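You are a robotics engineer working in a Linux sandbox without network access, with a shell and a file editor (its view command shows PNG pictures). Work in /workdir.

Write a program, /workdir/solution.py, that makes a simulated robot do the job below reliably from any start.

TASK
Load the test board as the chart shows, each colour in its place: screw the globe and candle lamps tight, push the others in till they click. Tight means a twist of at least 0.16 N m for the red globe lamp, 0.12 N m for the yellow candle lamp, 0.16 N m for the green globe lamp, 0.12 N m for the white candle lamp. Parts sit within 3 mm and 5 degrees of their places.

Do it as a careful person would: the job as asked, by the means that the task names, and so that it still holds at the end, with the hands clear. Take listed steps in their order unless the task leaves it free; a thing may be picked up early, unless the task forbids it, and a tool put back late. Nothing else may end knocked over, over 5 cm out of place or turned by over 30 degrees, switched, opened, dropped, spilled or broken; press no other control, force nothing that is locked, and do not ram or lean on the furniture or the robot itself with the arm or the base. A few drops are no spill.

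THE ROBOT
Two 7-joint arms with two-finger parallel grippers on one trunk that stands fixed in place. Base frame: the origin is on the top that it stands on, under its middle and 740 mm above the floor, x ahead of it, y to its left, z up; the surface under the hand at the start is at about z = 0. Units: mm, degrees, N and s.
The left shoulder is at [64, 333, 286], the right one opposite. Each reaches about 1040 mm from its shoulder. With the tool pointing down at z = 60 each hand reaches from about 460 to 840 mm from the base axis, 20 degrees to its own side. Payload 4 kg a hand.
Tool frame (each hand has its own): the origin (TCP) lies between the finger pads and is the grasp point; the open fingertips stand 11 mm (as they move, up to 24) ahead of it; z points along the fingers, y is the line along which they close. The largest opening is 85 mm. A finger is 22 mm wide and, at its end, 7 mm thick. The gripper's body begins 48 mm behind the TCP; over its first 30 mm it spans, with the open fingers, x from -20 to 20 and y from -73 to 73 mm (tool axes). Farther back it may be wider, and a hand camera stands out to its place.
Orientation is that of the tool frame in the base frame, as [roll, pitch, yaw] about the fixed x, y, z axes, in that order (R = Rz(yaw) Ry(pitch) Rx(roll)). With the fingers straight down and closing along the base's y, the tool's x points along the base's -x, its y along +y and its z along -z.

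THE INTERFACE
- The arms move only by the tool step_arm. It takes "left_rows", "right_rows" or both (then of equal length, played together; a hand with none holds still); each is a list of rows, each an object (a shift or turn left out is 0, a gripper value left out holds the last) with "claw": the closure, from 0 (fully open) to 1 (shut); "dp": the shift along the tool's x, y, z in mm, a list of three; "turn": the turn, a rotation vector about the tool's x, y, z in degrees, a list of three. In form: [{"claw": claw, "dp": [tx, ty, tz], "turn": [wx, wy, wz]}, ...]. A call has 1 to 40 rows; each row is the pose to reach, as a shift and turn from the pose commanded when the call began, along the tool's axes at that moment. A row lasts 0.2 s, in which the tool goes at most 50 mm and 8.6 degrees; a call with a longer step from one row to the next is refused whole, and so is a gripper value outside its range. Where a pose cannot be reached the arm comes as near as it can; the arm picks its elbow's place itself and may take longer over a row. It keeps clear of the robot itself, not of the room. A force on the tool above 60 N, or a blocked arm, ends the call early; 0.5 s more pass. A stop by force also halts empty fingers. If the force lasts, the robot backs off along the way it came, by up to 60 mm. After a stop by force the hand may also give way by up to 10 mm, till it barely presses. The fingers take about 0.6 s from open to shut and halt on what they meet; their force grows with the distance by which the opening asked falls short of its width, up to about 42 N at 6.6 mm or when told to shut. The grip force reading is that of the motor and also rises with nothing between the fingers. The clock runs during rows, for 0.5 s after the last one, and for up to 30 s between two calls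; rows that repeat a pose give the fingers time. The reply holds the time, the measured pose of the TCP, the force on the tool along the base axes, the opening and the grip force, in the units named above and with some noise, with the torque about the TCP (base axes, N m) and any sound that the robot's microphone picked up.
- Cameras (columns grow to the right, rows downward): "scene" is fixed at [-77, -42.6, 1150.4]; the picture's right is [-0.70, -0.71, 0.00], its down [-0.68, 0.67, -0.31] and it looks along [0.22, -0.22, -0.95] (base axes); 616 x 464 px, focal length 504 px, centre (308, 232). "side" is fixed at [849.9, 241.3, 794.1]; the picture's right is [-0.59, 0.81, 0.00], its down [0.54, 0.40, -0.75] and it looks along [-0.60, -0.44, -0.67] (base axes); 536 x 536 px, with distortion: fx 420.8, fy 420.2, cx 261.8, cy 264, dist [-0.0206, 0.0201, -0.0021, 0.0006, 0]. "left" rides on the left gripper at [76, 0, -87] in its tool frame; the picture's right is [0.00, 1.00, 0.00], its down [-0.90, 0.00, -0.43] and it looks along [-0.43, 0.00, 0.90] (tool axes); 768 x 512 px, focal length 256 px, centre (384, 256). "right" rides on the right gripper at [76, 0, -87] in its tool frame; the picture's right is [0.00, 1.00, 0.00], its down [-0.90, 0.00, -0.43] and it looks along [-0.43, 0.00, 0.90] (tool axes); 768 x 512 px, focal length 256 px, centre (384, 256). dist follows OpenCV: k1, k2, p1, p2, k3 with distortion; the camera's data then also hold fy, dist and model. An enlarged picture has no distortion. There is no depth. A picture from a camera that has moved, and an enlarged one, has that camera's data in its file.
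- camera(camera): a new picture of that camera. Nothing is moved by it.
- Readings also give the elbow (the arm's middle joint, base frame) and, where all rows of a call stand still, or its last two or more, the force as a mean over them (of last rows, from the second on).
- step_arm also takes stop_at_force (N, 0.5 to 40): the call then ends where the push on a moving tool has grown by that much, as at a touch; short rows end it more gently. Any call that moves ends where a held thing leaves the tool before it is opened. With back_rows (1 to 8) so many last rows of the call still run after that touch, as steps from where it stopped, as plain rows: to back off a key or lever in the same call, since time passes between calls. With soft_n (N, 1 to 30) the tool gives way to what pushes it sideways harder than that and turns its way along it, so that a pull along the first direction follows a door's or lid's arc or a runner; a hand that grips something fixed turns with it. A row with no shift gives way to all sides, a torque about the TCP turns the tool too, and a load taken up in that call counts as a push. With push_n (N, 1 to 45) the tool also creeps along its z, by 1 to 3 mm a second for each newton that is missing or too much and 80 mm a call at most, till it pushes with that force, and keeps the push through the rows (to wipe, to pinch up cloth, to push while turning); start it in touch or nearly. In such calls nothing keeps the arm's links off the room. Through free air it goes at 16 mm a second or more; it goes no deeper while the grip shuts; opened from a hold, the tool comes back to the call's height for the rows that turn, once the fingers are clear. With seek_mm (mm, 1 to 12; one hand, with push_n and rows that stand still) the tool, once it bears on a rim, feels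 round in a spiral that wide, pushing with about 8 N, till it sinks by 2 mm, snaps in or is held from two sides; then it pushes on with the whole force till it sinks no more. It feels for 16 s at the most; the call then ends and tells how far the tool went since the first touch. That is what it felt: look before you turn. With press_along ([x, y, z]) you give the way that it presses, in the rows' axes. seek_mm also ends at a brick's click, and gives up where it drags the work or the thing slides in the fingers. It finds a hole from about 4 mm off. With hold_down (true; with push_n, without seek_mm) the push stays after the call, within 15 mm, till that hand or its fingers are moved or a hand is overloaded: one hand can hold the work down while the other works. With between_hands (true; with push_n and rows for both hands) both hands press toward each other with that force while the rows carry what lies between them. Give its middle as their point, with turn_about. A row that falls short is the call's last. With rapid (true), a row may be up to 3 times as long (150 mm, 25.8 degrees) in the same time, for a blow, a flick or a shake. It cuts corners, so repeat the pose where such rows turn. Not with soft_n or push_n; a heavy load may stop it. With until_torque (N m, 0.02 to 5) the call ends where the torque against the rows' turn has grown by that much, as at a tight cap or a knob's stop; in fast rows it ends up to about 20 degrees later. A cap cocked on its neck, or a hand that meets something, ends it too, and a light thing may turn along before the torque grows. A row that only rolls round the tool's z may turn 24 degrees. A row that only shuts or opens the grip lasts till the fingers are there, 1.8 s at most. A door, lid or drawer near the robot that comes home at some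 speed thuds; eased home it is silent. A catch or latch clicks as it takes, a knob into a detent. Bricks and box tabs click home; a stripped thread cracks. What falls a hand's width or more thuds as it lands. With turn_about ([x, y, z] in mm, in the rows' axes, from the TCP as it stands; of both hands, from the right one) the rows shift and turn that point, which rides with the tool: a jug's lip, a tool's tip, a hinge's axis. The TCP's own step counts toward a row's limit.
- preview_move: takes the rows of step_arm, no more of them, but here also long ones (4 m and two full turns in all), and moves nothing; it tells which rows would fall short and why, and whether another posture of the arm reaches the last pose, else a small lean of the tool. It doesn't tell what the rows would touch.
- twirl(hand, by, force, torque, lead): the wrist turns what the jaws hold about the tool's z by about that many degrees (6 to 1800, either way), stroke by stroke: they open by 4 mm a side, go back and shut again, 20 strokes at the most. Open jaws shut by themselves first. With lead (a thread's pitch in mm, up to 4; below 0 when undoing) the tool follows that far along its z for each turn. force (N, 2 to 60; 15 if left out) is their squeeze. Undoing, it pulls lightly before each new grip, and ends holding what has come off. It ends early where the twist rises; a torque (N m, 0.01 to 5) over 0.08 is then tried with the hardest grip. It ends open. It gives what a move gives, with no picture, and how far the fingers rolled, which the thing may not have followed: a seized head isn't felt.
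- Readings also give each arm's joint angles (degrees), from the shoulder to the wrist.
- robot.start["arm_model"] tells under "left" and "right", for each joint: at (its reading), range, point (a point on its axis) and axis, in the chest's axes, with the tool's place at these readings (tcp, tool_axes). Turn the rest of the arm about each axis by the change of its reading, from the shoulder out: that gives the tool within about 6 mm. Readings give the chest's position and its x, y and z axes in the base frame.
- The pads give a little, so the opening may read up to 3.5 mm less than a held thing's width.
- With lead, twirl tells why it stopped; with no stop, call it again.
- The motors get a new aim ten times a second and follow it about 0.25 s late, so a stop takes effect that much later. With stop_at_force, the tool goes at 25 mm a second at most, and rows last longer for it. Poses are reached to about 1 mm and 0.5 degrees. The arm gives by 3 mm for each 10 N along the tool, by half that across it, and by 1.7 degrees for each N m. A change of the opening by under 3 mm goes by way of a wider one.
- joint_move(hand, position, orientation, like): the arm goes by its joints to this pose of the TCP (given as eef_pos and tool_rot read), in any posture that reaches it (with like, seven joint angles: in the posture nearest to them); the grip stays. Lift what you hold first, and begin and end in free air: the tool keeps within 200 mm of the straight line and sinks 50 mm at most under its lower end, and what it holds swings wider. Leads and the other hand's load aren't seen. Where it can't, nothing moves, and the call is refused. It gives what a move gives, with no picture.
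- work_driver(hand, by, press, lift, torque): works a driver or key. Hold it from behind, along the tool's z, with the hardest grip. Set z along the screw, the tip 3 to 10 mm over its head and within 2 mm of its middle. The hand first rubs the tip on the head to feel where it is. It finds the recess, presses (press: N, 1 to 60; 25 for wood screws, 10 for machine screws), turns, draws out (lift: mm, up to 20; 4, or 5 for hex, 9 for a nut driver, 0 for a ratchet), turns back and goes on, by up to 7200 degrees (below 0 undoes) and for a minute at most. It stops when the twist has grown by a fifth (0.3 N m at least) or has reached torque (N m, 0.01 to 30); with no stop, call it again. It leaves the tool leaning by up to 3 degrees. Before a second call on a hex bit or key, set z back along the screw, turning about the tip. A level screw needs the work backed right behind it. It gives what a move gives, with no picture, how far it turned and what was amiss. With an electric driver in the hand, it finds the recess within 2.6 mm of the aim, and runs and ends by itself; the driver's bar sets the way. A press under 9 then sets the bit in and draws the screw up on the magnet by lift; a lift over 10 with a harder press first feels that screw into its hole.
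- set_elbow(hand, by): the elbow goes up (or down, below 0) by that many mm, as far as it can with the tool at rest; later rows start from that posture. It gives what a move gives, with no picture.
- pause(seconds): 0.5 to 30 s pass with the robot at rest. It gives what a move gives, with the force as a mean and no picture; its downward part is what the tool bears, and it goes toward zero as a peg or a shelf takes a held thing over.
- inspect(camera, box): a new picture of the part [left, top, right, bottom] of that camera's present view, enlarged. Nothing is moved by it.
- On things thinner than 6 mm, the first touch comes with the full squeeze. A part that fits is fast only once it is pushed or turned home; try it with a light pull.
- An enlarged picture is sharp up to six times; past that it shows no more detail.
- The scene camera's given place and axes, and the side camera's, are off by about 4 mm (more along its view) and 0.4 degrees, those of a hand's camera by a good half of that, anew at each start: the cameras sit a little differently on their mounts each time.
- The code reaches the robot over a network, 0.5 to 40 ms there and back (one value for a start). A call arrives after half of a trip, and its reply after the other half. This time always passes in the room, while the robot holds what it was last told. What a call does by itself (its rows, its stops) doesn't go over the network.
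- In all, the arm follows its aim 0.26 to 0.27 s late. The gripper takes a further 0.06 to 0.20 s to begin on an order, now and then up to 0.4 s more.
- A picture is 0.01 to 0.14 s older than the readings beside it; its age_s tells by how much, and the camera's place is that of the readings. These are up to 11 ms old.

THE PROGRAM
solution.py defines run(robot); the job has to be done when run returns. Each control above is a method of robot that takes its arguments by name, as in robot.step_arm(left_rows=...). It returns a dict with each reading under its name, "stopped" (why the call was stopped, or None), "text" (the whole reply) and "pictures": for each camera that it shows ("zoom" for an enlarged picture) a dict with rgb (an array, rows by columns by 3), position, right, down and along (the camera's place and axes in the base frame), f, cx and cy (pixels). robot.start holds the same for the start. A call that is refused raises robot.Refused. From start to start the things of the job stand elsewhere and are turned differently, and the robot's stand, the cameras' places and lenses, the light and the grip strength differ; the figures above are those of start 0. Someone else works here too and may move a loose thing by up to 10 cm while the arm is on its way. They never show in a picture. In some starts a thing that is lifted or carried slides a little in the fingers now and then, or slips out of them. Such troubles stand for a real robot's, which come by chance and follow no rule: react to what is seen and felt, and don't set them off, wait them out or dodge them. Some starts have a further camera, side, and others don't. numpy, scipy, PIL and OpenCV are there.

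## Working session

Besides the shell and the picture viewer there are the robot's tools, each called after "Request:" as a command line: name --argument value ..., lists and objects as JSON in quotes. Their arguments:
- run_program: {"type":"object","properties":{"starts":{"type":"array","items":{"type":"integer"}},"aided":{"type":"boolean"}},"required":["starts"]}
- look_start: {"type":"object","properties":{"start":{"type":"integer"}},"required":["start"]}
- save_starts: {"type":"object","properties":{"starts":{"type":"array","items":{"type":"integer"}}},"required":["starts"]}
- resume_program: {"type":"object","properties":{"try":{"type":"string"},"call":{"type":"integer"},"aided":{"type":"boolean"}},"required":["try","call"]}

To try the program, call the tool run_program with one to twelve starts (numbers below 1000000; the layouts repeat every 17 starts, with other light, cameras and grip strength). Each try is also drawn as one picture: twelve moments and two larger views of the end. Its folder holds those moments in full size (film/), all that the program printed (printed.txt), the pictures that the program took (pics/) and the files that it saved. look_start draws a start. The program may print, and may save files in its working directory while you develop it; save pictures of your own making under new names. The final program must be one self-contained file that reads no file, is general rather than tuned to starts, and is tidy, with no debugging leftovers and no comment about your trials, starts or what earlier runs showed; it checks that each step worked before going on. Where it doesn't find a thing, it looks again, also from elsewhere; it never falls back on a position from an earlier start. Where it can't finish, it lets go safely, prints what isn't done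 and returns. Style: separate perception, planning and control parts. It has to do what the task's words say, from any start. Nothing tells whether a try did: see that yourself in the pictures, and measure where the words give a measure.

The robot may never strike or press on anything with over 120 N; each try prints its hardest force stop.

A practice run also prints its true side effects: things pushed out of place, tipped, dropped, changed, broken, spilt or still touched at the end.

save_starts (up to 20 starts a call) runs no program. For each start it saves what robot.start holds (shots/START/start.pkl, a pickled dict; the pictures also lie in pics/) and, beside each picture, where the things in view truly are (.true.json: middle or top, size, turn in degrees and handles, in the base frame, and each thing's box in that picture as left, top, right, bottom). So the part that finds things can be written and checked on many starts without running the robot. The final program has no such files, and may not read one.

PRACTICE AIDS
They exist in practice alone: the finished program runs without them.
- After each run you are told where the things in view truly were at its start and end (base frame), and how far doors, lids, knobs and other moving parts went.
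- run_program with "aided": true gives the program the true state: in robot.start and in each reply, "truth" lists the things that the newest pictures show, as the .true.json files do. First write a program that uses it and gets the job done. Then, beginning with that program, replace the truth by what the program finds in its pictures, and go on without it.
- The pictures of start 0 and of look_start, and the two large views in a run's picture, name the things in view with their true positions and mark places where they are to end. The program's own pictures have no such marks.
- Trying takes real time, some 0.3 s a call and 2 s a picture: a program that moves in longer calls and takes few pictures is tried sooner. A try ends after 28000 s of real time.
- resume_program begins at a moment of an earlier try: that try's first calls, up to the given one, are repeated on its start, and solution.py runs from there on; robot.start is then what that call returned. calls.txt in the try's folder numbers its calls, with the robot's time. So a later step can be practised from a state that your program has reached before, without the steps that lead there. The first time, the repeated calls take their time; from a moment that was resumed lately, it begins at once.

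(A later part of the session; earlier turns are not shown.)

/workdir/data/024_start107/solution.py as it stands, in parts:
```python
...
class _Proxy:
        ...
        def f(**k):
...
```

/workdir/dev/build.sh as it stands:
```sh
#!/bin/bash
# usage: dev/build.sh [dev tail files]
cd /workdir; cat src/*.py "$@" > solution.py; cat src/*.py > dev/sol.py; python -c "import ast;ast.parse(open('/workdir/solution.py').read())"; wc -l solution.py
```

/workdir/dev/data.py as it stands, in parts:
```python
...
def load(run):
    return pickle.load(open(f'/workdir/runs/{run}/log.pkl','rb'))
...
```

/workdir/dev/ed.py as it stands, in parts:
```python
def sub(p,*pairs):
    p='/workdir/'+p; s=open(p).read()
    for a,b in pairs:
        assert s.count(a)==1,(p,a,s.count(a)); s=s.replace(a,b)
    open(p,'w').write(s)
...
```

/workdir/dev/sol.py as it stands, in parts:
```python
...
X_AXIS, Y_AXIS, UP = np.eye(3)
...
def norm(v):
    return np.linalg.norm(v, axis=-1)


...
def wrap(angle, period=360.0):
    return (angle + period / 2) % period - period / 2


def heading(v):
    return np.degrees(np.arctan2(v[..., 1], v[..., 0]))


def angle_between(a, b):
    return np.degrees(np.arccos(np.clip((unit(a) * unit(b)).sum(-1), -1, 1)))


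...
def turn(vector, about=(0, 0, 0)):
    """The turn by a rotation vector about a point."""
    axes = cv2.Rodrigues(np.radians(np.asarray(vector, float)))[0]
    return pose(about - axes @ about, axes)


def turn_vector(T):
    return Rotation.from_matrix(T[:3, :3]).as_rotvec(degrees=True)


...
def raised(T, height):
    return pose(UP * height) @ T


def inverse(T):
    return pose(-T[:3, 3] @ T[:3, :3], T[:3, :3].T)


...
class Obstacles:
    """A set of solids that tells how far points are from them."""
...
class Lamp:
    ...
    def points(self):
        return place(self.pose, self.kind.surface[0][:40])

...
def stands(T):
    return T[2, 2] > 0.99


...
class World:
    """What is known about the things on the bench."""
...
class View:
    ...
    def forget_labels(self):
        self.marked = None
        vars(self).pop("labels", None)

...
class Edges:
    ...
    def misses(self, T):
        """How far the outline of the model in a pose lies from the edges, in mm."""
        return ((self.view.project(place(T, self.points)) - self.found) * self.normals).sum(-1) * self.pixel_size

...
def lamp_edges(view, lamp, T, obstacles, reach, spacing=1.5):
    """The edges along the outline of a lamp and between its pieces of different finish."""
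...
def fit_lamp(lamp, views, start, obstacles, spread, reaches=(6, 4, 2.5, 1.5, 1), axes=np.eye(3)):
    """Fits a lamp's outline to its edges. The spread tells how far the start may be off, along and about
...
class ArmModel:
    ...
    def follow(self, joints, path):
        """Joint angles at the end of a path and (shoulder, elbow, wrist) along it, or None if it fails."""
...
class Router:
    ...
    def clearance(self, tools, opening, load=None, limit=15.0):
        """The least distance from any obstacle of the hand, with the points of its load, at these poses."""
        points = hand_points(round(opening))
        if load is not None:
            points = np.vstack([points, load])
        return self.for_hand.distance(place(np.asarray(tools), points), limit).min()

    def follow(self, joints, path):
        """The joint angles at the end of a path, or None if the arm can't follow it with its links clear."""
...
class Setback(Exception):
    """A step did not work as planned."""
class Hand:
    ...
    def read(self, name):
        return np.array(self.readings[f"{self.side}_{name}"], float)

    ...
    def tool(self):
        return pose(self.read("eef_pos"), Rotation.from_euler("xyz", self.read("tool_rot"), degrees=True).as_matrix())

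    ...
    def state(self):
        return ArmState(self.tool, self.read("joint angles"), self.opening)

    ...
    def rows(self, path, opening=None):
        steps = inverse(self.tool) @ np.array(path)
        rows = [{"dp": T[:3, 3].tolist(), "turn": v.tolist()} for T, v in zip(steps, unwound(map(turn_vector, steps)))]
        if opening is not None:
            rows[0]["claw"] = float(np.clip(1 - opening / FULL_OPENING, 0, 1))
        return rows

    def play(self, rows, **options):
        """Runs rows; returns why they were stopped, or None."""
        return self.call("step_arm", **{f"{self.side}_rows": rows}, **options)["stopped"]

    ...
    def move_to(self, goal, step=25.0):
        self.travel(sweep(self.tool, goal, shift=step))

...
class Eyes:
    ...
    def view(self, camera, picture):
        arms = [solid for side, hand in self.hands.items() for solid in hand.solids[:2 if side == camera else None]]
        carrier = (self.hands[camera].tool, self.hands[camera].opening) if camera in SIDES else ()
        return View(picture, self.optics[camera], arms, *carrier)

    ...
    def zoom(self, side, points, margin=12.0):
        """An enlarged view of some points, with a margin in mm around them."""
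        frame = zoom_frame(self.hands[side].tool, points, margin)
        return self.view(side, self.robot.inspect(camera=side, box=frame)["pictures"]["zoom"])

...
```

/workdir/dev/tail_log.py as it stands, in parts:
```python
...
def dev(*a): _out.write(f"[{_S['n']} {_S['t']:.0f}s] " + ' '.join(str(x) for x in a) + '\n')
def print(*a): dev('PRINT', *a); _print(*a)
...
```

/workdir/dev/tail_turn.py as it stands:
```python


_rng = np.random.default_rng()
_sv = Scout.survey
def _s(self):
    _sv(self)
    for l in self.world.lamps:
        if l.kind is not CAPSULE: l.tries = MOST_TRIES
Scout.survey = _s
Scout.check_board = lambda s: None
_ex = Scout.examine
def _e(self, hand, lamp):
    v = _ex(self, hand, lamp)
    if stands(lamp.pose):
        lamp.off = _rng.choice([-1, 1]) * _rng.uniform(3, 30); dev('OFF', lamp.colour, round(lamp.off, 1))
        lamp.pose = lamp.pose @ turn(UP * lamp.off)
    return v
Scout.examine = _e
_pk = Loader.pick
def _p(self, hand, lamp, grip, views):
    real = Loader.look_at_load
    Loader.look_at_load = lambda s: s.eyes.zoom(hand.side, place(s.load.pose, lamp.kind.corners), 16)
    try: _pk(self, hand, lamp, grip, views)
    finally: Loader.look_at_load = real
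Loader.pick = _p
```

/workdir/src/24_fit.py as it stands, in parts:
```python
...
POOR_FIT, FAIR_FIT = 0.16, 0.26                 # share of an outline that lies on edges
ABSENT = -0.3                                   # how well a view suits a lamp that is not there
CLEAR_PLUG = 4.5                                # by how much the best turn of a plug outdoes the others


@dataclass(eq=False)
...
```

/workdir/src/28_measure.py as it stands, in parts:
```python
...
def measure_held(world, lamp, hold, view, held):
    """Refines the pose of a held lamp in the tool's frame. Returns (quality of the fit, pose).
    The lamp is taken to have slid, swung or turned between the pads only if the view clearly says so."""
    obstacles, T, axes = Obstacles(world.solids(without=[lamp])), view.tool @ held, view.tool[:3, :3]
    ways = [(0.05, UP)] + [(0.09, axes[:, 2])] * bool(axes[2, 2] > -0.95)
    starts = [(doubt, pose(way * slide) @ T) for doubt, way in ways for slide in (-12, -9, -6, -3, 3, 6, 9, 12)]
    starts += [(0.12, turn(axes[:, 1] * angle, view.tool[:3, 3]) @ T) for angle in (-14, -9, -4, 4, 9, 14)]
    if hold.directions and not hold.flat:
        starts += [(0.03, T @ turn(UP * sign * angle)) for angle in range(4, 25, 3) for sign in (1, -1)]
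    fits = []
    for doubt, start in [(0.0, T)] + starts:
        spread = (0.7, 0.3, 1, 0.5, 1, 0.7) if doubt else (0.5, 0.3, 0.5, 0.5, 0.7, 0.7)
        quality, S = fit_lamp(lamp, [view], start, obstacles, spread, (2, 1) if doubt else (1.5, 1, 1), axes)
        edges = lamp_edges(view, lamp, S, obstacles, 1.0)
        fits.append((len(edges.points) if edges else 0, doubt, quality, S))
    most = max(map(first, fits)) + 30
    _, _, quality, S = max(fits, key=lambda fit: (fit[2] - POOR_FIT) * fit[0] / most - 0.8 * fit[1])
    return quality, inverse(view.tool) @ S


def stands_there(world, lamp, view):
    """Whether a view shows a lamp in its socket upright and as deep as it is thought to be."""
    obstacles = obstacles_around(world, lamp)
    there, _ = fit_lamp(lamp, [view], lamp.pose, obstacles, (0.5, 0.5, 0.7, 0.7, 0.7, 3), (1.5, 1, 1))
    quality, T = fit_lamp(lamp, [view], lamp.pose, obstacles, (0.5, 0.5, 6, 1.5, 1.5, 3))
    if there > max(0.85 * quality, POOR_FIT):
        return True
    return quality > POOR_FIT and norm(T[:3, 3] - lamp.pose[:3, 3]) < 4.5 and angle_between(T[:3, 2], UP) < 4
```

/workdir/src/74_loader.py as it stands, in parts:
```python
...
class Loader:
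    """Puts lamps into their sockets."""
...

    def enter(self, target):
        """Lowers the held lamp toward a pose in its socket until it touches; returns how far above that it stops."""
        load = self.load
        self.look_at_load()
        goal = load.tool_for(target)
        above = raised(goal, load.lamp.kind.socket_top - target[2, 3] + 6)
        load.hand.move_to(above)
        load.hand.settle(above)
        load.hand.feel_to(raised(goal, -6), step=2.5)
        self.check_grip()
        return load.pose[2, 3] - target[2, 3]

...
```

View /workdir/v/a.png

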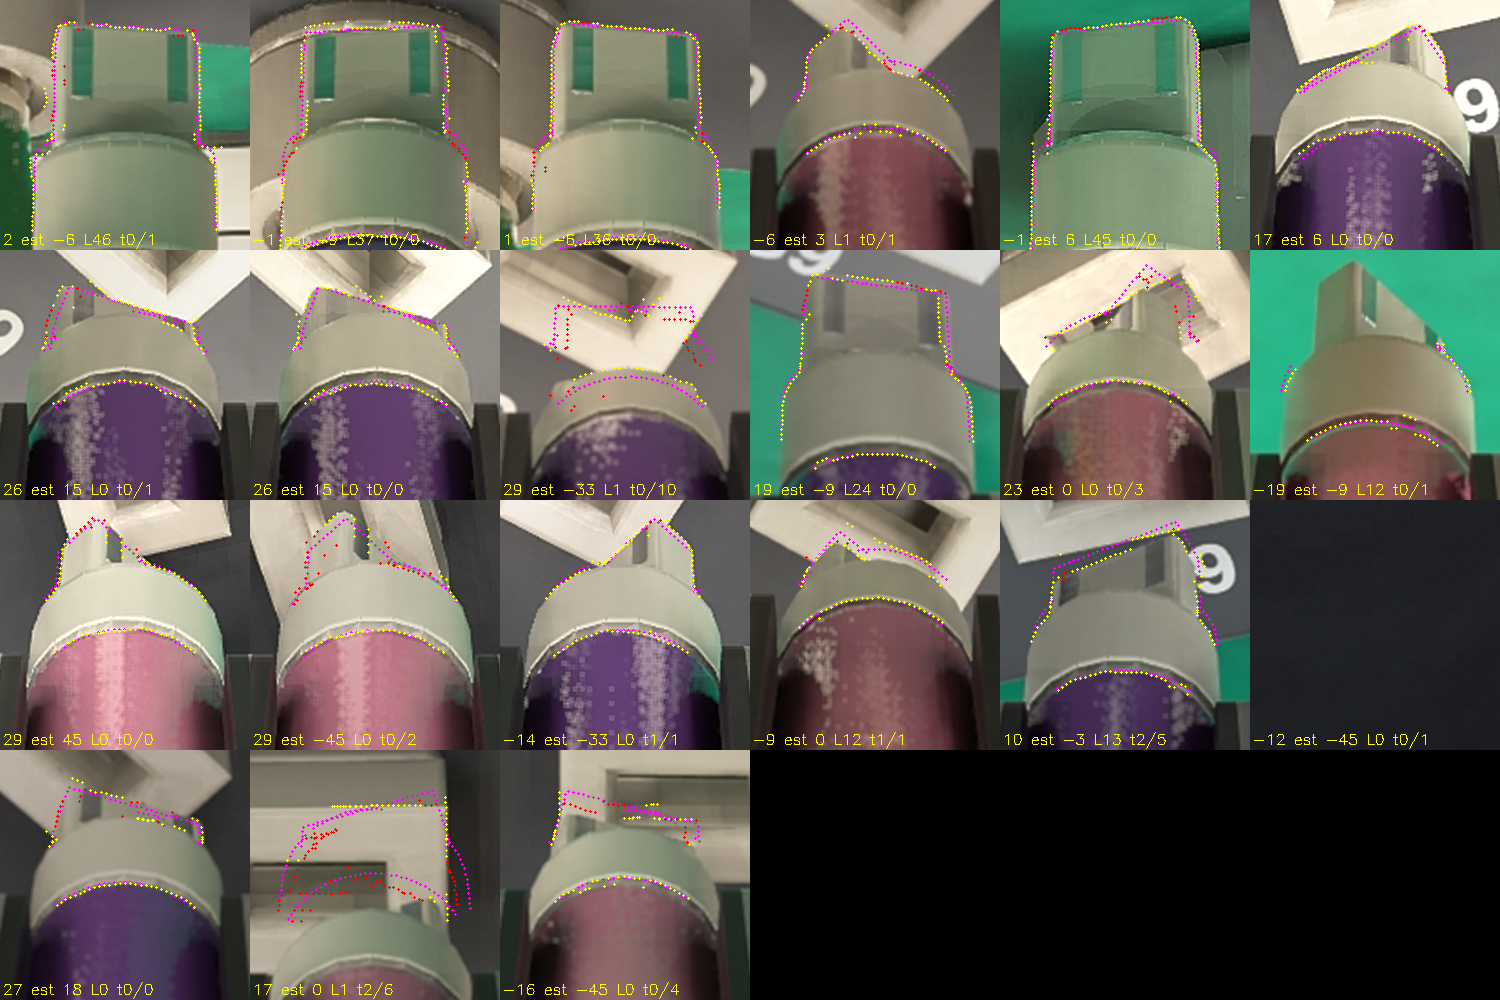

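```bash
cd /workdir/dev && cat > u7.py <<'EOF'
from job import *
import time
C=pickle.load(open('/workdir/v/held3.pkl','rb'))
LL={l.colour:l for l in World([]).lamps}
Y=np.arange(-32,32.1,4); R=[]
t=time.time(); prev=None
for o in C:
    o['first']=prev is None or prev['tag']=='pick' or o['tag']=='pick' or prev['run']!=o['run']; prev=o
    L=LL[o['c']]; v=o['view']; ob=Obstacles(o['solids']); r=[]
    for y in Y:
        q,T=fit_lamp(L,[v],o['S']@turn(UP*y),ob,(0.7,0.3,1,0.5,1,0.7),(1.5,1),v.tool[:3,:3]); e=lamp_edges(v,L,T,ob,0.8,spacing=0.4)
        r.append((e.misses(T),e.strength,e.points[:,2],wrap(heading(T[:3,0])-heading(o['S'][:3,0]),180)) if e else (np.zeros(0),)*3+(y,))
    R.append(r); v.forget_labels()
print((time.time()-t)/len(C))
pickle.dump((Y,R,[(o['tag'] if o['first'] else 'late',o['err0'],o['run'],o['n'],o['lean']) for o in C]),open('/workdir/v/scan2.pkl','wb'))
EOF
cat > u8.py <<'EOF'
import pickle,numpy as np
from scipy import ndimage
np.set_printoptions(precision=1,suppress=True,linewidth=200)
Y,R,M=pickle.load(open('/workdir/v/scan2.pkl','rb')); tr=np.array([m[1] for m in M]); tag=np.array([m[0] for m in M])
for tol in(0.25,0.4):
  for base in(0.15,0.3,0.45):
    for top in (12,26):
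        est=[]
        for r in R:
            s=ndimage.gaussian_filter1d([(w*np.exp(-(m/tol)**2)-base)[z<top].sum() for m,w,z,_ in r],0.8,mode='nearest'); i=s.argmax(); est.append(Y[i])
        e=np.abs(np.array(est)-tr)
        print(tol,base,top,*[f"{t} {np.percentile(e[tag==t],[50,75,90])} {(e[tag==t]>6).sum()}/{(tag==t).sum()}" for t in('pick','plug','late')])
EOF
python u7.py && python u8.py
```

```text
0.22512926906347275
0.25 0.15 12 pick [1.9 3.3 4. ] 3/53 plug [2.  4.8 6.9] 8/51 late [ 5.5 18.3 37.5] 11/24
0.25 0.15 26 pick [1.9 3.2 4.5] 5/53 plug [1.8 5.  9.9] 10/51 late [ 4.9 17.1 26.3] 10/24
0.25 0.3 12 pick [1.9 3.2 3.8] 2/53 plug [2.  5.  7.4] 8/51 late [ 4.9 14.7 23.5] 10/24
0.25 0.3 26 pick [1.7 3.  4.1] 4/53 plug [1.3 5.2 8.1] 10/51 late [ 4.9 17.1 26.3] 10/24
0.25 0.45 12 pick [1.8 3.2 3.8] 2/53 plug [1.9 4.9 6.2] 7/51 late [ 5.5 16.5 25.7] 11/24
0.25 0.45 26 pick [1.7 3.  4.1] 4/53 plug [1.8 5.  9.9] 10/51 late [ 5.5 18.1 26.3] 11/24
0.4 0.15 12 pick [1.8 3.3 4.5] 3/53 plug [1.8 4.1 9. ] 7/51 late [ 3.6 10.3 23.5] 9/24
0.4 0.15 26 pick [1.9 3.6 5. ] 4/53 plug [ 2.2  4.5 10.1] 9/51 late [ 4.9 18.3 38.5] 11/24
0.4 0.3 12 pick [1.7 3.3 4. ] 2/53 plug [1.9 4.9 9.9] 9/51 late [ 4.5 12.6 25.9] 10/24
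0.4 0.3 26 pick [1.9 3.5 4.1] 2/53 plug [2.  4.1 6. ] 6/51 late [ 5.1 18.3 30.1] 11/24
0.4 0.45 12 pick [1.8 3.3 4. ] 2/53 plug [1.9 4.2 6.9] 7/51 late [ 5.3 14.6 25.7] 11/24
0.4 0.45 26 pick [1.9 3.4 4. ] 2/53 plug [1.8 4.5 7.4] 7/51 late [ 5.1 19.3 30.1] 11/24
```

```bash
cd /workdir/dev && cat > u9.py <<'EOF'
import pickle,numpy as np
from scipy import ndimage
Y,R,M=pickle.load(open('/workdir/v/scan2.pkl','rb')); rows=[]
for r,m in zip(R,M):
    s=ndimage.gaussian_filter1d([((w*np.exp(-(d/0.4)**2)-0.3)*np.where(z<12,1,0.5))[z<26].sum() for d,w,z,_ in r],0.8,mode='nearest'); i=s.argmax()
    rows.append((m[0],m[1],Y[i],s[i]-s[len(Y)//2],s[i]))
for t in('pick','plug','late'):
    print(t,' '.join('%.0f>%.0f(%.1f/%.0f)%s'%(r[1:]+('!' if abs(r[1]-r[2])>5.5 else '',)) for r in sorted(rows,key=lambda r:r[3]) if r[0]==t))
EOF
python u9.py; sed -n '/^def room_to_let_go/,/^def /p;/^def sweep/,/^def /p;/^def turn(/,/^def /p' ../src/*.py; sed -n '/^class Router/,/^def /p' ../src/42_route.py | head -70
```

```text
pick -0>0(0.0/16) -1>0(0.0/4) 0>0(0.0/32) -1>0(0.0/7) 2>0(0.0/29) -1>0(0.0/14) -1>0(0.0/33) 1>0(0.0/34) -12>-32(0.0/0)! -4>-4(0.0/17) -5>-4(0.1/19) 1>4(0.1/8) 1>-4(0.3/3) 0>4(0.5/11) -4>-8(0.5/11) 1>4(0.5/10) -0>-4(0.6/13) 0>4(0.9/25) -5>-4(0.9/30) 5>4(0.9/25) -19>-32(1.2/5)! -1>4(1.3/45) -8>-8(1.5/14) -1>-4(1.9/14) 5>4(2.1/15) -9>-8(2.3/6) -5>-4(2.9/19) -1>-4(3.1/17) -18>-20(3.8/23) 6>8(3.9/16) -20>-20(4.2/18) 8>12(5.3/15) 11>12(6.2/23) -16>-16(6.2/2) -15>-12(9.2/27) 24>20(9.3/5) 12>12(10.3/29) 28>32(10.4/20) 27>24(11.6/23) 26>24(11.7/20) 18>16(11.7/41) -15>-16(11.9/21) 14>16(12.2/10) -21>-24(12.3/24) 27>28(13.4/10) -26>-28(14.3/28) 22>20(14.6/13) 17>20(14.8/16) -17>-16(15.0/33) 28>24(15.1/26) 17>16(16.5/31) 29>28(23.4/31) 18>16(26.7/34)
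plug -0>0(0.0/13) 4>0(0.0/33) 1>0(0.0/20) -1>0(0.0/34) -2>0(0.0/33) -6>0(0.0/5)! -0>0(0.0/42) 1>0(0.0/29) -9>0(0.0/10)! -4>4(0.1/15)! 3>4(0.4/47) -17>4(0.4/15)! -5>-4(0.5/12) -0>4(0.9/45) -1>-4(1.1/13) -4>-4(1.3/16) 1>-4(1.4/35) -1>-4(1.5/9) -4>-4(1.6/17) -6>-4(1.7/18) 6>8(2.0/12) 2>-8(2.3/17)! 4>4(2.6/18) 12>12(3.2/23) 9>12(3.3/8) 24>28(3.4/12) 26>16(3.5/4)! 9>8(3.6/13) -15>-16(3.7/16) 18>12(4.5/27)! -16>-12(5.0/17) 3>4(5.5/22) 28>32(6.1/7) 11>12(7.0/29) -12>-12(7.1/20) 27>28(7.5/18) 28>24(7.5/16) -14>-12(8.5/19) -17>-16(8.8/12) -21>-32(8.8/15)! 17>16(9.8/23) 29>28(9.8/8) 29>24(10.9/17) -7>-12(11.7/41) -16>-16(12.2/16) 14>16(13.2/17) -26>-24(13.9/28) 17>20(16.6/21) -19>-20(16.9/24) 23>20(17.5/19) 24>20(20.7/23)
late 23>0(0.0/7)! 17>0(0.0/5)! 19>-8(1.1/12)! 8>4(1.2/10) -15>-16(1.5/17) -16>8(2.4/1)! 26>12(2.6/7)! 29>-32(2.9/1)! -1>-8(3.0/30)! 10>12(3.1/16) 27>24(3.1/7) 29>-32(3.6/-9)! -15>-16(3.6/9) 8>8(4.6/14) 27>16(5.5/9)! -17>-24(6.1/12)! -18>-24(6.1/9)! 16>20(7.4/15) 11>12(7.8/22) 22>24(9.0/4) 29>24(9.4/9) -16>-20(12.0/11) -26>-28(13.8/20) 23>20(19.3/21)
def turn(vector, about=(0, 0, 0)):
    """The turn by a rotation vector about a point."""
    axes = cv2.Rodrigues(np.radians(np.asarray(vector, float)))[0]
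    return pose(about - axes @ about, axes)


def turn_vector(T):
def sweep(a, b, extra_turns=0, pivot=None, shift=ROW_SHIFT, angle=ROW_TURN):
    """Tool poses from a (left out) to b: straight, or on an arc round a pivot."""
    lean = swing(a[:3, 2], b[:3, 2])
    twist = turn_vector(inverse(turn(lean) @ a) @ b)[2] + 360 * extra_turns
    if pivot is None:
        def position(s):
            return a[:3, 3] + s * (b[:3, 3] - a[:3, 3])
    else:
        p, q = a[:3, 3] - pivot, b[:3, 3] - pivot

        def position(s):
            radius, height, bearing = np.dot((1 - s, s), [(norm(v[:2]), v[2], heading(v)) for v in (p, q)])
            return pivot + place(turn(UP * bearing), (radius, 0, height))
    speed = 8 * norm(np.diff([position(s) for s in np.linspace(0, 1, 9)], axis=0)).max()
    count = int(np.ceil(max(speed / shift, np.hypot(norm(lean), twist) / angle, 1)))
    return [pose(position(s), (turn(lean * s) @ a @ turn(UP * twist * s))[:3, :3])
            for s in np.arange(1, count + 1) / count]


@dataclass(eq=False)
class ArmState:
    tool: np.ndarray
    joints: np.ndarray
    opening: float


class Router:
    """Finds paths that an arm can follow clear of the things, of the robot's post and of the other arm.
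    approves(path) is a second opinion on a path that starts from the arm's present state."""

    def __init__(self, world, model, other_arm, without=(), socket=None, approves=lambda path: True):
        self.model, self.approves = model, approves
        things = world.solids(without, socket) + world.surroundings()
        robot = list(other_arm) + world.columns
        self.for_links = Obstacles(things + [solid for solid in robot if solid is not model.column])
        self.for_hand = Obstacles(things + [solid.grown(ROBOT_MARGIN) for solid in robot] + [model.own_space])

    def with_solids(self, solids):
        router = copy.copy(self)
        router.for_hand = Obstacles(self.for_hand.solids + solids)
        return router

    def clearance(self, tools, opening, load=None, limit=15.0):
        """The least distance from any obstacle of the hand, with the points of its load, at these poses."""
        points = hand_points(round(opening))
        if load is not None:
            points = np.vstack([points, load])
        return self.for_hand.distance(place(np.asarray(tools), points), limit).min()

    def follow(self, joints, path):
        """The joint angles at the end of a path, or None if the arm can't follow it with its links clear."""
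        result = self.model.follow(joints, path)
        if result is None:
            return None
        joints, bones = result
        shares = np.linspace(0, 1, 9)[:, None, None, None]
        links = bones[:, :2] + shares * (bones[:, 1:] - bones[:, :2])
        return joints if self.for_links.distance(links, 75.0).min() > 70 else None

    def routes(self, state, goal, load=None, margins=(12.0, 5.0)):
        """Yields paths that go up or down to some level, cross there and go on to a goal, as (poses, last joint
        angles). Between two high poses they may cross directly."""
        start = state.tool
        low, high = sorted((start[2, 3], goal[2, 3]))
        high = min(high, SURVEY_HEIGHT)
        levels = [high + rise for rise in (0, 25, 50, 80, 120, 170, 230, 300) if high + rise < 450]
        levels += list(spaced(low, high, 70)[-2::-1]) if high > low + 50 else []
        corners = [(start, goal)] * int(low > LOOK_HEIGHTS[0] - 10)
        corners += [(raised(start, z - start[2, 3]), raised(goal, z - goal[2, 3])) for z in levels]
        for margin, (a, b) in itertools.product(margins, corners):
            if self.clearance([a, b], state.opening, load) < margin:
                continue
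            for turns, pivot in itertools.product(self.turn_choices(a, b), (None, self.model.foot)):
                crossing = sweep(a, b, turns, pivot)
                if self.model.strain(np.array(crossing)).max() > 1.3:
                    continue
                if self.clearance(sweep(a, b, turns, pivot, 20, 12), state.opening, load) < margin:
                    continue
                path = sweep(start, a) + [a] if abs(a[2, 3] - start[2, 3]) > 1 else []
                path += crossing + ([b] + sweep(b, goal) if abs(b[2, 3] - goal[2, 3]) > 1 else [])
                joints = self.follow(state.joints, path)
                if joints is not None:
                    yield path, joints

    def route(self, state, goal, load=None):
        return next(self.routes(state, goal, load), None)

    def way_to(self, state, goal, load=None):
        """A path from the arm's present state to a goal, an approved one if possible; or None."""
        routes = itertools.islice(self.routes(state, goal, load, (12.0, 5.0, 2.0)), 6)
        paths, others = itertools.tee(path for path, _ in routes)
        return next(filter(self.approves, paths), None) or next(others, None)

    @staticmethod
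    def turn_choices(a, b):
        """The short way round, then the long way round."""
        twist = turn_vector(inverse(turn(swing(a[:3, 2], b[:3, 2])) @ a) @ b)[2]
        return 0, -1 if twist > 0 else 1

    def first_reachable(self, state, goals, count=12):
        """The path to the first of some goals that is clear and has a route, or None."""
        clear = (goal for goal in goals if self.clearance([goal], state.opening, limit=25.0) > 20)
        routes = (self.route(state, goal) for goal in itertools.islice(clear, count))
        return next((route[0] for route in routes if route and self.approves(route[0])), None)

    def effort(self, state, tools):
        """About how many seconds it takes to get to each of some tool poses."""
        shift = tools[:, :3, 3] - state.tool[:3, 3]
        roll = np.abs(self.model.roll(tools) - self.model.roll(state.tool))
        return np.maximum(norm(shift[:, :2]) / 200, roll / 40) + np.abs(shift[:, 2]) / 200


@functools.lru_cache(maxsize=None)
def free_field():
def room_to_let_go(router, tool, width):
    """The least distance from any obstacle of a hand that opens at a pose and rises from it."""
    return router.clearance([raised(tool, h) for h in (0, 15, 35, 60, 90, 125)], width + RELEASE_GAP, limit=8.0)


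class TransferPlanner:
    """Chooses a hand, a grip and a target pose for a lamp. The routers leave that lamp out.
    Some variety in the grips' costs keeps it from repeating a plan that has failed."""

    def __init__(self, kind, start, routers, states, variety=0):
        self.kind, self.start, self.routers, self.states, self.known = kind, start, routers, states, {}
        self.own = Obstacles(solid.moved(start) for solid in kind.solids)
        random = np.random.default_rng(variety)
        self.grips = [replace(grip, cost=grip.cost + random.uniform(0, 0.4 * variety))
                      for grip in grips_on(kind, start)]

    def once(self, key, function, *arguments):
            self.known[key] = function(*arguments)

    def grip_penalty(self, side, grip):
        """Sets the opening for a grip and returns a cost for the lack of room around it; inf if it collides.
        As a last resort, the fingers may graze what a lying lamp rests against."""
        router, tool, width = self.routers[side], self.start @ grip.tool, grip.hold.width
        room, least = router.clearance([tool], width, limit=8.0), LEAST_ROOM if stands(self.start) else -GRAZE
        if room < least or not closes_freely(self.kind, grip):
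            return np.inf
        options, corridor = [], np.array([way_out(tool, length) for length in (0, 10, 22, 36, 52, 70, 95, 125)])
        for extra, cost in ((22, 0.0), (15, 0.4), (9, 0.8), (5, 2.0)):
            points = place(corridor, hand_points(round(width + extra)))
            rooms = router.for_hand.distance(points, 8.0).min(1)
            if rooms.min() > least and rooms[4:].min() > 6 and self.own.distance(points[:4], 3.0).min() > 1.5:
                gap = min(rooms.min(), room)
                options.append((cost + 0.2 * (8 - gap) + (gap < LEAST_ROOM) * (5 - gap), width + extra))
                if gap == room:
                    break
        penalty, grip.opening = min(options, default=(np.inf, None))
        return penalty

    def target_penalty(self, side, tool, width):
        room = room_to_let_go(self.routers[side], tool, width)
        return 0.2 * (8 - room) if room > 1.0 else np.inf

    def reachable(self, targets, sides, into_socket):
        """(cost, side, grip's index, target's index) for the transfers with both ends within reach."""
        tools, found = np.array([grip.tool for grip in self.grips]).reshape(-1, 4, 4), []
        taking, placing = self.start @ tools[:, None], targets @ tools[:, None]
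        lean = angle_between(placing[..., :3, 2], -UP)
        base = (lean / 40) ** 2 + [[np.inf if into_socket and g.hold.covers_base else g.cost] for g in self.grips]
        base += (lean > 1) * (1.2 if self.kind.lead and into_socket else 0.2)
        for side in sides:
            model = self.routers[side].model
            strains = [np.maximum(model.strain(T), model.strain(raised(T, 70))) for T in (taking, placing)]
            costs = base + 2.5 * (strains[0] ** 2 + strains[1] ** 2)
            costs += np.abs(model.roll(placing) - model.roll(taking)) / 400
            costs += bool(self.kind.lead and into_socket) * (model.roll(placing) + 180) / 300
            found += [(costs[g, t], side, g, t) for g, t in np.argwhere((np.maximum(*strains) < 0.95) & (lean < 95))]
        return found

    def approach(self, side, grip):
        """The path on which an arm comes to the lamp and lifts it, with its state at the end; or None."""
        router, tool = self.routers[side], self.start @ grip.tool
        state, lifting = replace(self.states[side], opening=grip.opening), [tool, way_out(tool, LIFT)]
        coming = router.with_solids(self.own.solids).route(state, above_lamp(self.kind, self.start, grip))
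        joints = coming and router.follow(coming[1], lifting)
        return None if joints is None else (coming[0] + lifting, ArmState(lifting[-1], joints, grip.hold.width))

    def whole_path(self, side, grip, goal):
        """The path on which an arm takes the lamp and brings the tool to a goal, or None."""
        router, (coming, lifted) = self.routers[side], self.once((side, grip), self.approach, side, grip)
        carrying = router.route(lifted, raised(goal, HOVER), place(inverse(grip.tool), self.kind.skin))
        return coming + carrying[0] + [goal] if carrying and router.follow(carrying[1], [goal]) is not None else None

    def best(self, targets, into_socket, sides=SIDES, limit=np.inf):
        """The cheapest transfer to one of some target poses that an arm can do from end to end, or None.
        Each comes up twice: to have the room at its ends checked, and to have its path checked."""
        queue = [(*entry, False) for entry in self.reachable(targets, sides, into_socket)] if len(targets) else []
        heapq.heapify(queue)
        failures = collections.Counter()
        while queue and queue[0][0] < limit and failures.total() < 60:
            cost, side, g, t, has_room = heapq.heappop(queue)
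            grip, goal = self.grips[g], targets[t] @ self.grips[g].tool
            if not has_room:
                cost += self.once(grip, self.grip_penalty, side, grip)
                if cost < np.inf:
                    key = (np.round(goal, 1) + 0.0).tobytes(), grip.hold
                    cost += self.once(key, self.target_penalty, side, goal, grip.hold.width)
                    heapq.heappush(queue, (cost, side, g, t, True))
            elif failures[side, g] < 3 and self.once((side, grip), self.approach, side, grip):
                path = self.whole_path(side, grip, goal)
                if path and self.routers[side].approves(path):
                    return Transfer(side, grip, targets[t], into_socket, cost)
                failures[side, g] += 1
        return None


def socket_targets(world, lamp):
class Router:
    """Finds paths that an arm can follow clear of the things, of the robot's post and of the other arm.
    approves(path) is a second opinion on a path that starts from the arm's present state."""

    def __init__(self, world, model, other_arm, without=(), socket=None, approves=lambda path: True):
        self.model, self.approves = model, approves
        things = world.solids(without, socket) + world.surroundings()
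        robot = list(other_arm) + world.columns
        self.for_links = Obstacles(things + [solid for solid in robot if solid is not model.column])
        self.for_hand = Obstacles(things + [solid.grown(ROBOT_MARGIN) for solid in robot] + [model.own_space])

    def with_solids(self, solids):
        router = copy.copy(self)
        router.for_hand = Obstacles(self.for_hand.solids + solids)
        return router

    def clearance(self, tools, opening, load=None, limit=15.0):
        """The least distance from any obstacle of the hand, with the points of its load, at these poses."""
        points = hand_points(round(opening))
        if load is not None:
            points = np.vstack([points, load])
        return self.for_hand.distance(place(np.asarray(tools), points), limit).min()

    def follow(self, joints, path):
        """The joint angles at the end of a path, or None if the arm can't follow it with its links clear."""
        result = self.model.follow(joints, path)
        if result is None:
            return None
        joints, bones = result
        shares = np.linspace(0, 1, 9)[:, None, None, None]
        links = bones[:, :2] + shares * (bones[:, 1:] - bones[:, :2])
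        return joints if self.for_links.distance(links, 75.0).min() > 70 else None

    def routes(self, state, goal, load=None, margins=(12.0, 5.0)):
        """Yields paths that go up or down to some level, cross there and go on to a goal, as (poses, last joint
        angles). Between two high poses they may cross directly."""
        start = state.tool
        low, high = sorted((start[2, 3], goal[2, 3]))
        high = min(high, SURVEY_HEIGHT)
        levels = [high + rise for rise in (0, 25, 50, 80, 120, 170, 230, 300) if high + rise < 450]
        levels += list(spaced(low, high, 70)[-2::-1]) if high > low + 50 else []
        corners = [(start, goal)] * int(low > LOOK_HEIGHTS[0] - 10)
        corners += [(raised(start, z - start[2, 3]), raised(goal, z - goal[2, 3])) for z in levels]
        for margin, (a, b) in itertools.product(margins, corners):
            if self.clearance([a, b], state.opening, load) < margin:
                continue
            for turns, pivot in itertools.product(self.turn_choices(a, b), (None, self.model.foot)):
                crossing = sweep(a, b, turns, pivot)
                if self.model.strain(np.array(crossing)).max() > 1.3:
                    continue
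                if self.clearance(sweep(a, b, turns, pivot, 20, 12), state.opening, load) < margin:
                    continue
                path = sweep(start, a) + [a] if abs(a[2, 3] - start[2, 3]) > 1 else []
                path += crossing + ([b] + sweep(b, goal) if abs(b[2, 3] - goal[2, 3]) > 1 else [])
                joints = self.follow(state.joints, path)
                if joints is not None:
                    yield path, joints

    def route(self, state, goal, load=None):
        return next(self.routes(state, goal, load), None)

    def way_to(self, state, goal, load=None):
        """A path from the arm's present state to a goal, an approved one if possible; or None."""
        routes = itertools.islice(self.routes(state, goal, load, (12.0, 5.0, 2.0)), 6)
        paths, others = itertools.tee(path for path, _ in routes)
        return next(filter(self.approves, paths), None) or next(others, None)

    @staticmethod
    def turn_choices(a, b):
        """The short way round, then the long way round."""
```

```bash
cd /workdir/dev && python - <<'EOF'
from ed import sub
sub('/workdir/src/24_fit.py',
("""CLEAR_PLUG = 4.5                                # by how much the best turn of a plug outdoes the others
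""","""CLEAR_PLUG = 4.5                                # by how much the best turn of a plug outdoes the others
CLEAR_ROLL = 3.3                                # the same for a plug that has rolled between the pads
"""))
sub('/workdir/src/28_measure.py',
("""    _, _, quality, S = max(fits, key=lambda fit: (fit[2] - POOR_FIT) * fit[0] / most - 0.8 * fit[1])
    return quality, inverse(view.tool) @ S
""","""    _, _, quality, S = max(fits, key=lambda fit: (fit[2] - POOR_FIT) * fit[0] / most - 0.8 * fit[1])
    if rolls_in_fingers(lamp.kind, hold) and stands(S):
        S = rolled_plug(lamp, view, S, obstacles)
    return quality, inverse(view.tool) @ S


def rolls_in_fingers(kind, hold):
    \"\"\"Whether a lamp with a plug is held where it is round, so that the jaws do not set the plug's turn.\"\"\"
    return bool(kind.plug_top and not hold.flat and not hold.covers_base)


def rolled_plug(lamp, view, T, obstacles):
    \"\"\"The pose of a held round lamp, turned about its axis if the edges of its base clearly say that it has rolled.\"\"\"
    def score(S):
        edges = lamp_edges(view, lamp, S, obstacles, 0.8, spacing=0.4)
        if not edges:
            return 0.0
        heights = edges.points[:, 2] - lamp.kind.plug_top
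        fit = edges.strength * np.exp(-(edges.misses(S) / 0.4) ** 2) - 0.3
        return fit @ np.select([heights < 0, heights < 14], [1.0, 0.5])

    yaws = np.arange(-32, 33, 4)
    poses = [fit_lamp(lamp, [view], T @ turn(UP * yaw), obstacles, SHIFT_IN_FINGERS, (1.5, 1), view.tool[:3, :3])[1]
             for yaw in yaws]
    scores = ndimage.gaussian_filter1d([score(S) for S in poses], 0.8, mode="nearest")
    best = scores.argmax()
    clear = abs(yaws[best]) > 6 and scores[best] > max(scores[len(yaws) // 2], 0) + CLEAR_ROLL
    return poses[best] if clear else T
"""),
("""        spread = (0.7, 0.3, 1, 0.5, 1, 0.7) if doubt else (0.5, 0.3, 0.5, 0.5, 0.7, 0.7)
""","""        spread = SHIFT_IN_FINGERS if doubt else (0.5, 0.3, 0.5, 0.5, 0.7, 0.7)
"""))
sub('/workdir/src/24_fit.py',
("""CLEAR_ROLL = 3.3                                # the same for a plug that has rolled between the pads
""","""CLEAR_ROLL = 3.3                                # the same for a plug that has rolled between the pads
SHIFT_IN_FINGERS = (0.7, 0.3, 1, 0.5, 1, 0.7)   # how far a guess at a held lamp's pose may be off, in the tool's axes
"""))
sub('/workdir/src/74_loader.py',
("""        above = raised(goal, load.lamp.kind.socket_top - target[2, 3] + 6)
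        load.hand.move_to(above)
""","""        above = raised(goal, load.lamp.kind.socket_top - target[2, 3] + 6)
        if norm(turn_vector(inverse(load.hand.tool) @ goal)) > 6 and not self.has_room([above, goal]):
            raise Setback(f"the {load.lamp} has turned too far in the fingers")
        load.hand.move_to(above)
"""),
("""    def enter(self, target):
""","""    def has_room(self, path):
        \"\"\"Whether the hand that holds a lamp at its socket can follow a short path without meeting anything.\"\"\"
        hand, lamp = self.load.hand, self.load.lamp
        router = self.cell.router(hand, [lamp], lamp.socket)
        return router.clearance(path, hand.opening) > 0 and router.follow(hand.state.joints, path) is not None

    def enter(self, target):
"""))
EOF
cat > tail_play.py <<'EOF'


_lg = Loader.let_go
def _l(self, T):
    hand, lamp = self.load.hand, self.load.lamp
    if lamp.felt_home:
        def yaw():
            self.eyes.zoom(hand.side, self.load.lamp.points * 0 + T[:3, 3], 30); t = _S['truth'][lamp.colour]
            return wrap(t['yaw'] - 90, 180)
        T0 = hand.tool; o = f'{lamp.colour} lean {angle_between(T0[:3, 2], -UP):.0f} F {hand.read("contact_force")} y {yaw():.0f}:'
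        for a in [2, 4, 6, 8, 10, 12, 10, 8, 6, 4, 2, 0, -2, -4, -6, -4, -2, 0]:
            hand.play(hand.rows([turn(UP * a, T[:3, 3]) @ T0] * 3))
            o += f' {turn_vector(hand.tool @ inverse(T0))[2]:.0f}>{yaw():.0f}({hand.read("torque")[2] * 100:.0f})'
        dev('TW', o)
    _lg(self, T)
Loader.let_go = _l
EOF
sed -i 's/    if stands(lamp.pose):$/    if stands(lamp.pose) and not hasattr(lamp, "off"):/' tail_turn.py; cd ..; dev/build.sh dev/tail_log.py dev/tail_turn.py dev/tail_play.py; cd dev; python undefined.py
```

```text
2798 solution.py
undefined set()
unused ['_', '__init__', '__str__', 'run']
odd attrs ['Counter', 'Refused', 'accumulate', 'append', 'argmax', 'as_euler', 'as_matrix', 'as_rotvec', 'astype', 'cached_property', 'choice', 'clip', 'default_rng', 'dirichlet', 'equations', 'from_euler', 'from_matrix', 'from_rotvec', 'get', 'heapify', 'heappop', 'heappush', 'inspect', 'islice', 'items', 'join', 'lru_cache', 'mean', 'ndim', 'normal', 'permutations', 'pop', 'prod', 'product', 'ravel', 'reshape', 'shape', 'simplices', 'solve', 'suppress', 'takewhile', 'tee', 'tobytes', 'tolist', 'uniform', 'update']
long []
Traceback (most recent call last):
  File "<stdin>", line 2, in <module>
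  File "/workdir/dev/ed.py", line 2, in sub
    p='/workdir/'+p; s=open(p).read()
                       ~~~~^^^
FileNotFoundError: [Errno 2] No such file or directory: '/workdir//workdir/src/24_fit.py'
```

Request:
run_program --starts '[34000,34003,34007,34011]' --aided true

```text
start 34000: the program ran to its end; ended at 554 s after 402 calls; force stops 0; side effects: none; picture: runs/040_start34000/film.png
truly, at the start (base frame, mm): blue spot lamp middle [404.0, -424.0, 24.0], turned -48.0 degrees; orange spot lamp middle [152.0, 67.0, 24.0], turned 104.0 degrees; pink capsule lamp middle [112.0, -631.0, 29.0], turned 102.0 degrees; purple capsule lamp middle [213.0, 154.0, 29.0], turned 55.0 degrees; red globe lamp middle [322.0, -505.0, 50.0], turned -112.0 degrees; yellow candle lamp middle [145.0, -47.0, 47.0], turned 106.0 degrees; green globe lamp middle [398.0, 207.0, 44.0], turned -127.0 degrees; white candle lamp middle [416.0, -313.0, 47.0], turned -49.0 degrees; black tube lamp middle [427.0, 80.0, 51.0], turned -82.0 degrees; teal tube lamp middle [486.0, -654.0, 51.0], turned 72.0 degrees; lamp carrier middle [310.0, 65.0, 13.0], turned -90.0 degrees; loading chart middle [564.0, -150.0, 133.0], turned -88.0 degrees; lamp carrier middle [331.0, -593.0, 13.0], turned -86.0 degrees; parts crate middle [620.0, -710.0, 45.0], turned -92.0 degrees
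truly, at the end (base frame, mm): blue spot lamp middle [404.0, -424.0, 24.0], turned -48.0 degrees; orange spot lamp middle [152.0, 67.0, 24.0], turned 104.0 degrees; pink capsule lamp middle [249.0, -160.0, 57.0], turned -92.0 degrees; purple capsule lamp middle [249.0, -280.0, 57.0], turned -92.0 degrees; red globe lamp middle [322.0, -505.0, 50.0], turned -112.0 degrees; yellow candle lamp middle [145.0, -47.0, 47.0], turned 106.0 degrees; green globe lamp middle [398.0, 207.0, 44.0], turned -127.0 degrees; white candle lamp middle [456.0, -308.0, 27.0], turned -64.0 degrees; black tube lamp middle [427.0, 80.0, 51.0], turned -82.0 degrees; teal tube lamp middle [486.0, -654.0, 51.0], turned 72.0 degrees
Setback: the pink capsule lamp did not click in.
Setback: the purple capsule lamp did not click in.
Setback: the purple capsule lamp is no longer where it was.
Not done: red globe lamp, green globe lamp, yellow candle lamp, white candle lamp, blue spot lamp, orange spot lamp, black tube lamp, teal tube lamp.

start 34003: the program ran to its end; ended at 304 s after 266 calls; force stops 0; side effects: none; picture: runs/040_start34003/film.png
truly, at the start (base frame, mm): blue spot lamp middle [379.0, -273.0, 24.0], turned 33.0 degrees; orange spot lamp middle [117.0, 431.0, 24.0], turned -100.0 degrees; pink capsule lamp middle [47.0, -165.0, 29.0], turned -159.0 degrees; purple capsule lamp middle [195.0, 421.0, 29.0], turned -162.0 degrees; red globe lamp middle [157.0, -92.0, 44.0], turned -92.0 degrees; yellow candle lamp middle [171.0, 518.0, 47.0], turned -105.0 degrees; green globe lamp middle [271.0, 442.0, 22.0], turned 148.0 degrees; white candle lamp middle [143.0, -239.0, 47.0], turned -97.0 degrees; black tube lamp middle [426.0, 208.0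, 51.0], turned 14.0 degrees; teal tube lamp middle [429.0, -115.0, 51.0], turned 117.0 degrees; loading chart middle [575.0, 120.0, 133.0], turned -94.0 degrees; lamp carrier middle [310.0, -115.0, 13.0], turned -90.0 degrees; parts crate middle [620.0, -260.0, 45.0], turned -92.0 degrees; lamp carrier middle [338.0, 541.0, 13.0], turned -101.0 degrees
truly, at the end (base frame, mm): blue spot lamp middle [379.0, -273.0, 24.0], turned 33.0 degrees; orange spot lamp middle [117.0, 431.0, 24.0], turned -100.0 degrees; pink capsule lamp middle [249.0, 290.0, 57.0], turned -92.0 degrees; purple capsule lamp middle [249.0, 170.0, 57.0], turned -92.0 degrees; red globe lamp middle [157.0, -92.0, 44.0], turned -92.0 degrees; yellow candle lamp middle [171.0, 518.0, 47.0], turned -105.0 degrees; green globe lamp middle [271.0, 442.0, 22.0], turned 148.0 degrees; white candle lamp middle [143.0, -239.0, 47.0], turned -97.0 degrees; black tube lamp middle [426.0, 208.0, 51.0], turned 14.0 degrees; teal tube lamp middle [429.0, -115.0, 51.0], turned 117.0 degrees
Setback: the purple capsule lamp could not be measured.
Setback: the purple capsule lamp could not be measured.
Not done: red globe lamp, green globe lamp, yellow candle lamp, white candle lamp, blue spot lamp, orange spot lamp, black tube lamp, teal tube lamp.

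start 34007: the program ran to its end; ended at 238 s after 217 calls; force stops 0; side effects: none; picture: runs/040_start34007/film.png
truly, at the start (base frame, mm): blue spot lamp middle [169.0, -330.0, 24.0], turned 44.0 degrees; orange spot lamp middle [288.0, 451.0, 30.0], turned -158.0 degrees; pink capsule lamp middle [221.0, -223.0, 29.0], turned 41.0 degrees; purple capsule lamp middle [408.0, 165.0, 29.0], turned 20.0 degrees; red globe lamp middle [129.0, -216.0, 44.0], turned -45.0 degrees; yellow candle lamp middle [469.0, 436.0, 47.0], turned -135.0 degrees; green globe lamp middle [101.0, 167.0, 44.0], turned 76.0 degrees; white candle lamp middle [440.0, -318.0, 47.0], turned -109.0 degrees; black tube lamp middle [264.0, 294.0, 57.0], turned 146.0 degrees; teal tube lamp middle [365.0, -353.0, 57.0], turned 47.0 degrees; loading chart middle [544.0, -46.0, 133.0], turned -88.0 degrees; parts crate middle [620.0, -410.0, 45.0], turned -92.0 degrees; lamp carrier middle [310.0, -265.0, 13.0], turned -90.0 degrees; lamp carrier middle [310.0, 365.0, 13.0], turned -90.0 degrees
truly, at the end (base frame, mm): blue spot lamp middle [169.0, -330.0, 24.0], turned 44.0 degrees; orange spot lamp middle [288.0, 451.0, 30.0], turned -158.0 degrees; pink capsule lamp middle [249.0, 140.0, 57.0], turned 88.0 degrees; purple capsule lamp middle [249.0, 20.0, 57.0], turned 88.0 degrees; red globe lamp middle [129.0, -216.0, 44.0], turned -45.0 degrees; yellow candle lamp middle [469.0, 436.0, 47.0], turned -135.0 degrees; green globe lamp middle [101.0, 167.0, 44.0], turned 76.0 degrees; white candle lamp middle [440.0, -318.0, 47.0], turned -109.0 degrees; black tube lamp middle [264.0, 294.0, 57.0], turned 146.0 degrees; teal tube lamp middle [365.0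, -353.0, 57.0], turned 47.0 degrees
Not done: red globe lamp, green globe lamp, yellow candle lamp, white candle lamp, blue spot lamp, orange spot lamp, black tube lamp, teal tube lamp.

start 34011: the program ran to its end; ended at 327 s after 258 calls; force stops 0; side effects: none; picture: runs/040_start34011/film.png
truly, at the start (base frame, mm): blue spot lamp middle [126.0, -187.0, 24.0], turned -1.0 degrees; orange spot lamp middle [309.0, 413.0, 30.0], turned 88.0 degrees; pink capsule lamp middle [407.0, 123.0, 29.0], turned -119.0 degrees; purple capsule lamp middle [420.0, 282.0, 29.0], turned -11.0 degrees; red globe lamp middle [404.0, -153.0, 44.0], turned 16.0 degrees; yellow candle lamp middle [374.0, 287.0, 47.0], turned 169.0 degrees; green globe lamp middle [344.0, 537.0, 44.0], turned -145.0 degrees; white candle lamp middle [180.0, 3.0, 47.0], turned 162.0 degrees; black tube lamp middle [423.0, 481.0, 51.0], turned -4.0 degrees; teal tube lamp middle [217.0, -155.0, 8.0], turned -178.0 degrees; loading chart middle [581.0, 77.0, 133.0], turned -100.0 degrees; lamp carrier middle [310.0, 415.0, 13.0], turned -90.0 degrees; lamp carrier middle [310.0, -215.0, 13.0], turned -90.0 degrees
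truly, at the end (base frame, mm): blue spot lamp middle [126.0, -187.0, 24.0], turned -1.0 degrees; orange spot lamp middle [309.0, 413.0, 30.0], turned 88.0 degrees; pink capsule lamp middle [249.0, 190.0, 57.0], turned -92.0 degrees; purple capsule lamp middle [249.0, 70.0, 57.0], turned -94.0 degrees; red globe lamp middle [404.0, -153.0, 44.0], turned 16.0 degrees; yellow candle lamp middle [374.0, 287.0, 47.0], turned 169.0 degrees; green globe lamp middle [344.0, 537.0, 44.0], turned -145.0 degrees; white candle lamp middle [180.0, 3.0, 47.0], turned 162.0 degrees; black tube lamp middle [423.0, 481.0, 51.0], turned -4.0 degrees; teal tube lamp middle [217.0, -155.0, 8.0], turned -178.0 degrees
Setback: the pink capsule lamp did not click in.
Not done: red globe lamp, green globe lamp, yellow candle lamp, white candle lamp, blue spot lamp, orange spot lamp, black tube lamp, teal tube lamp.
```

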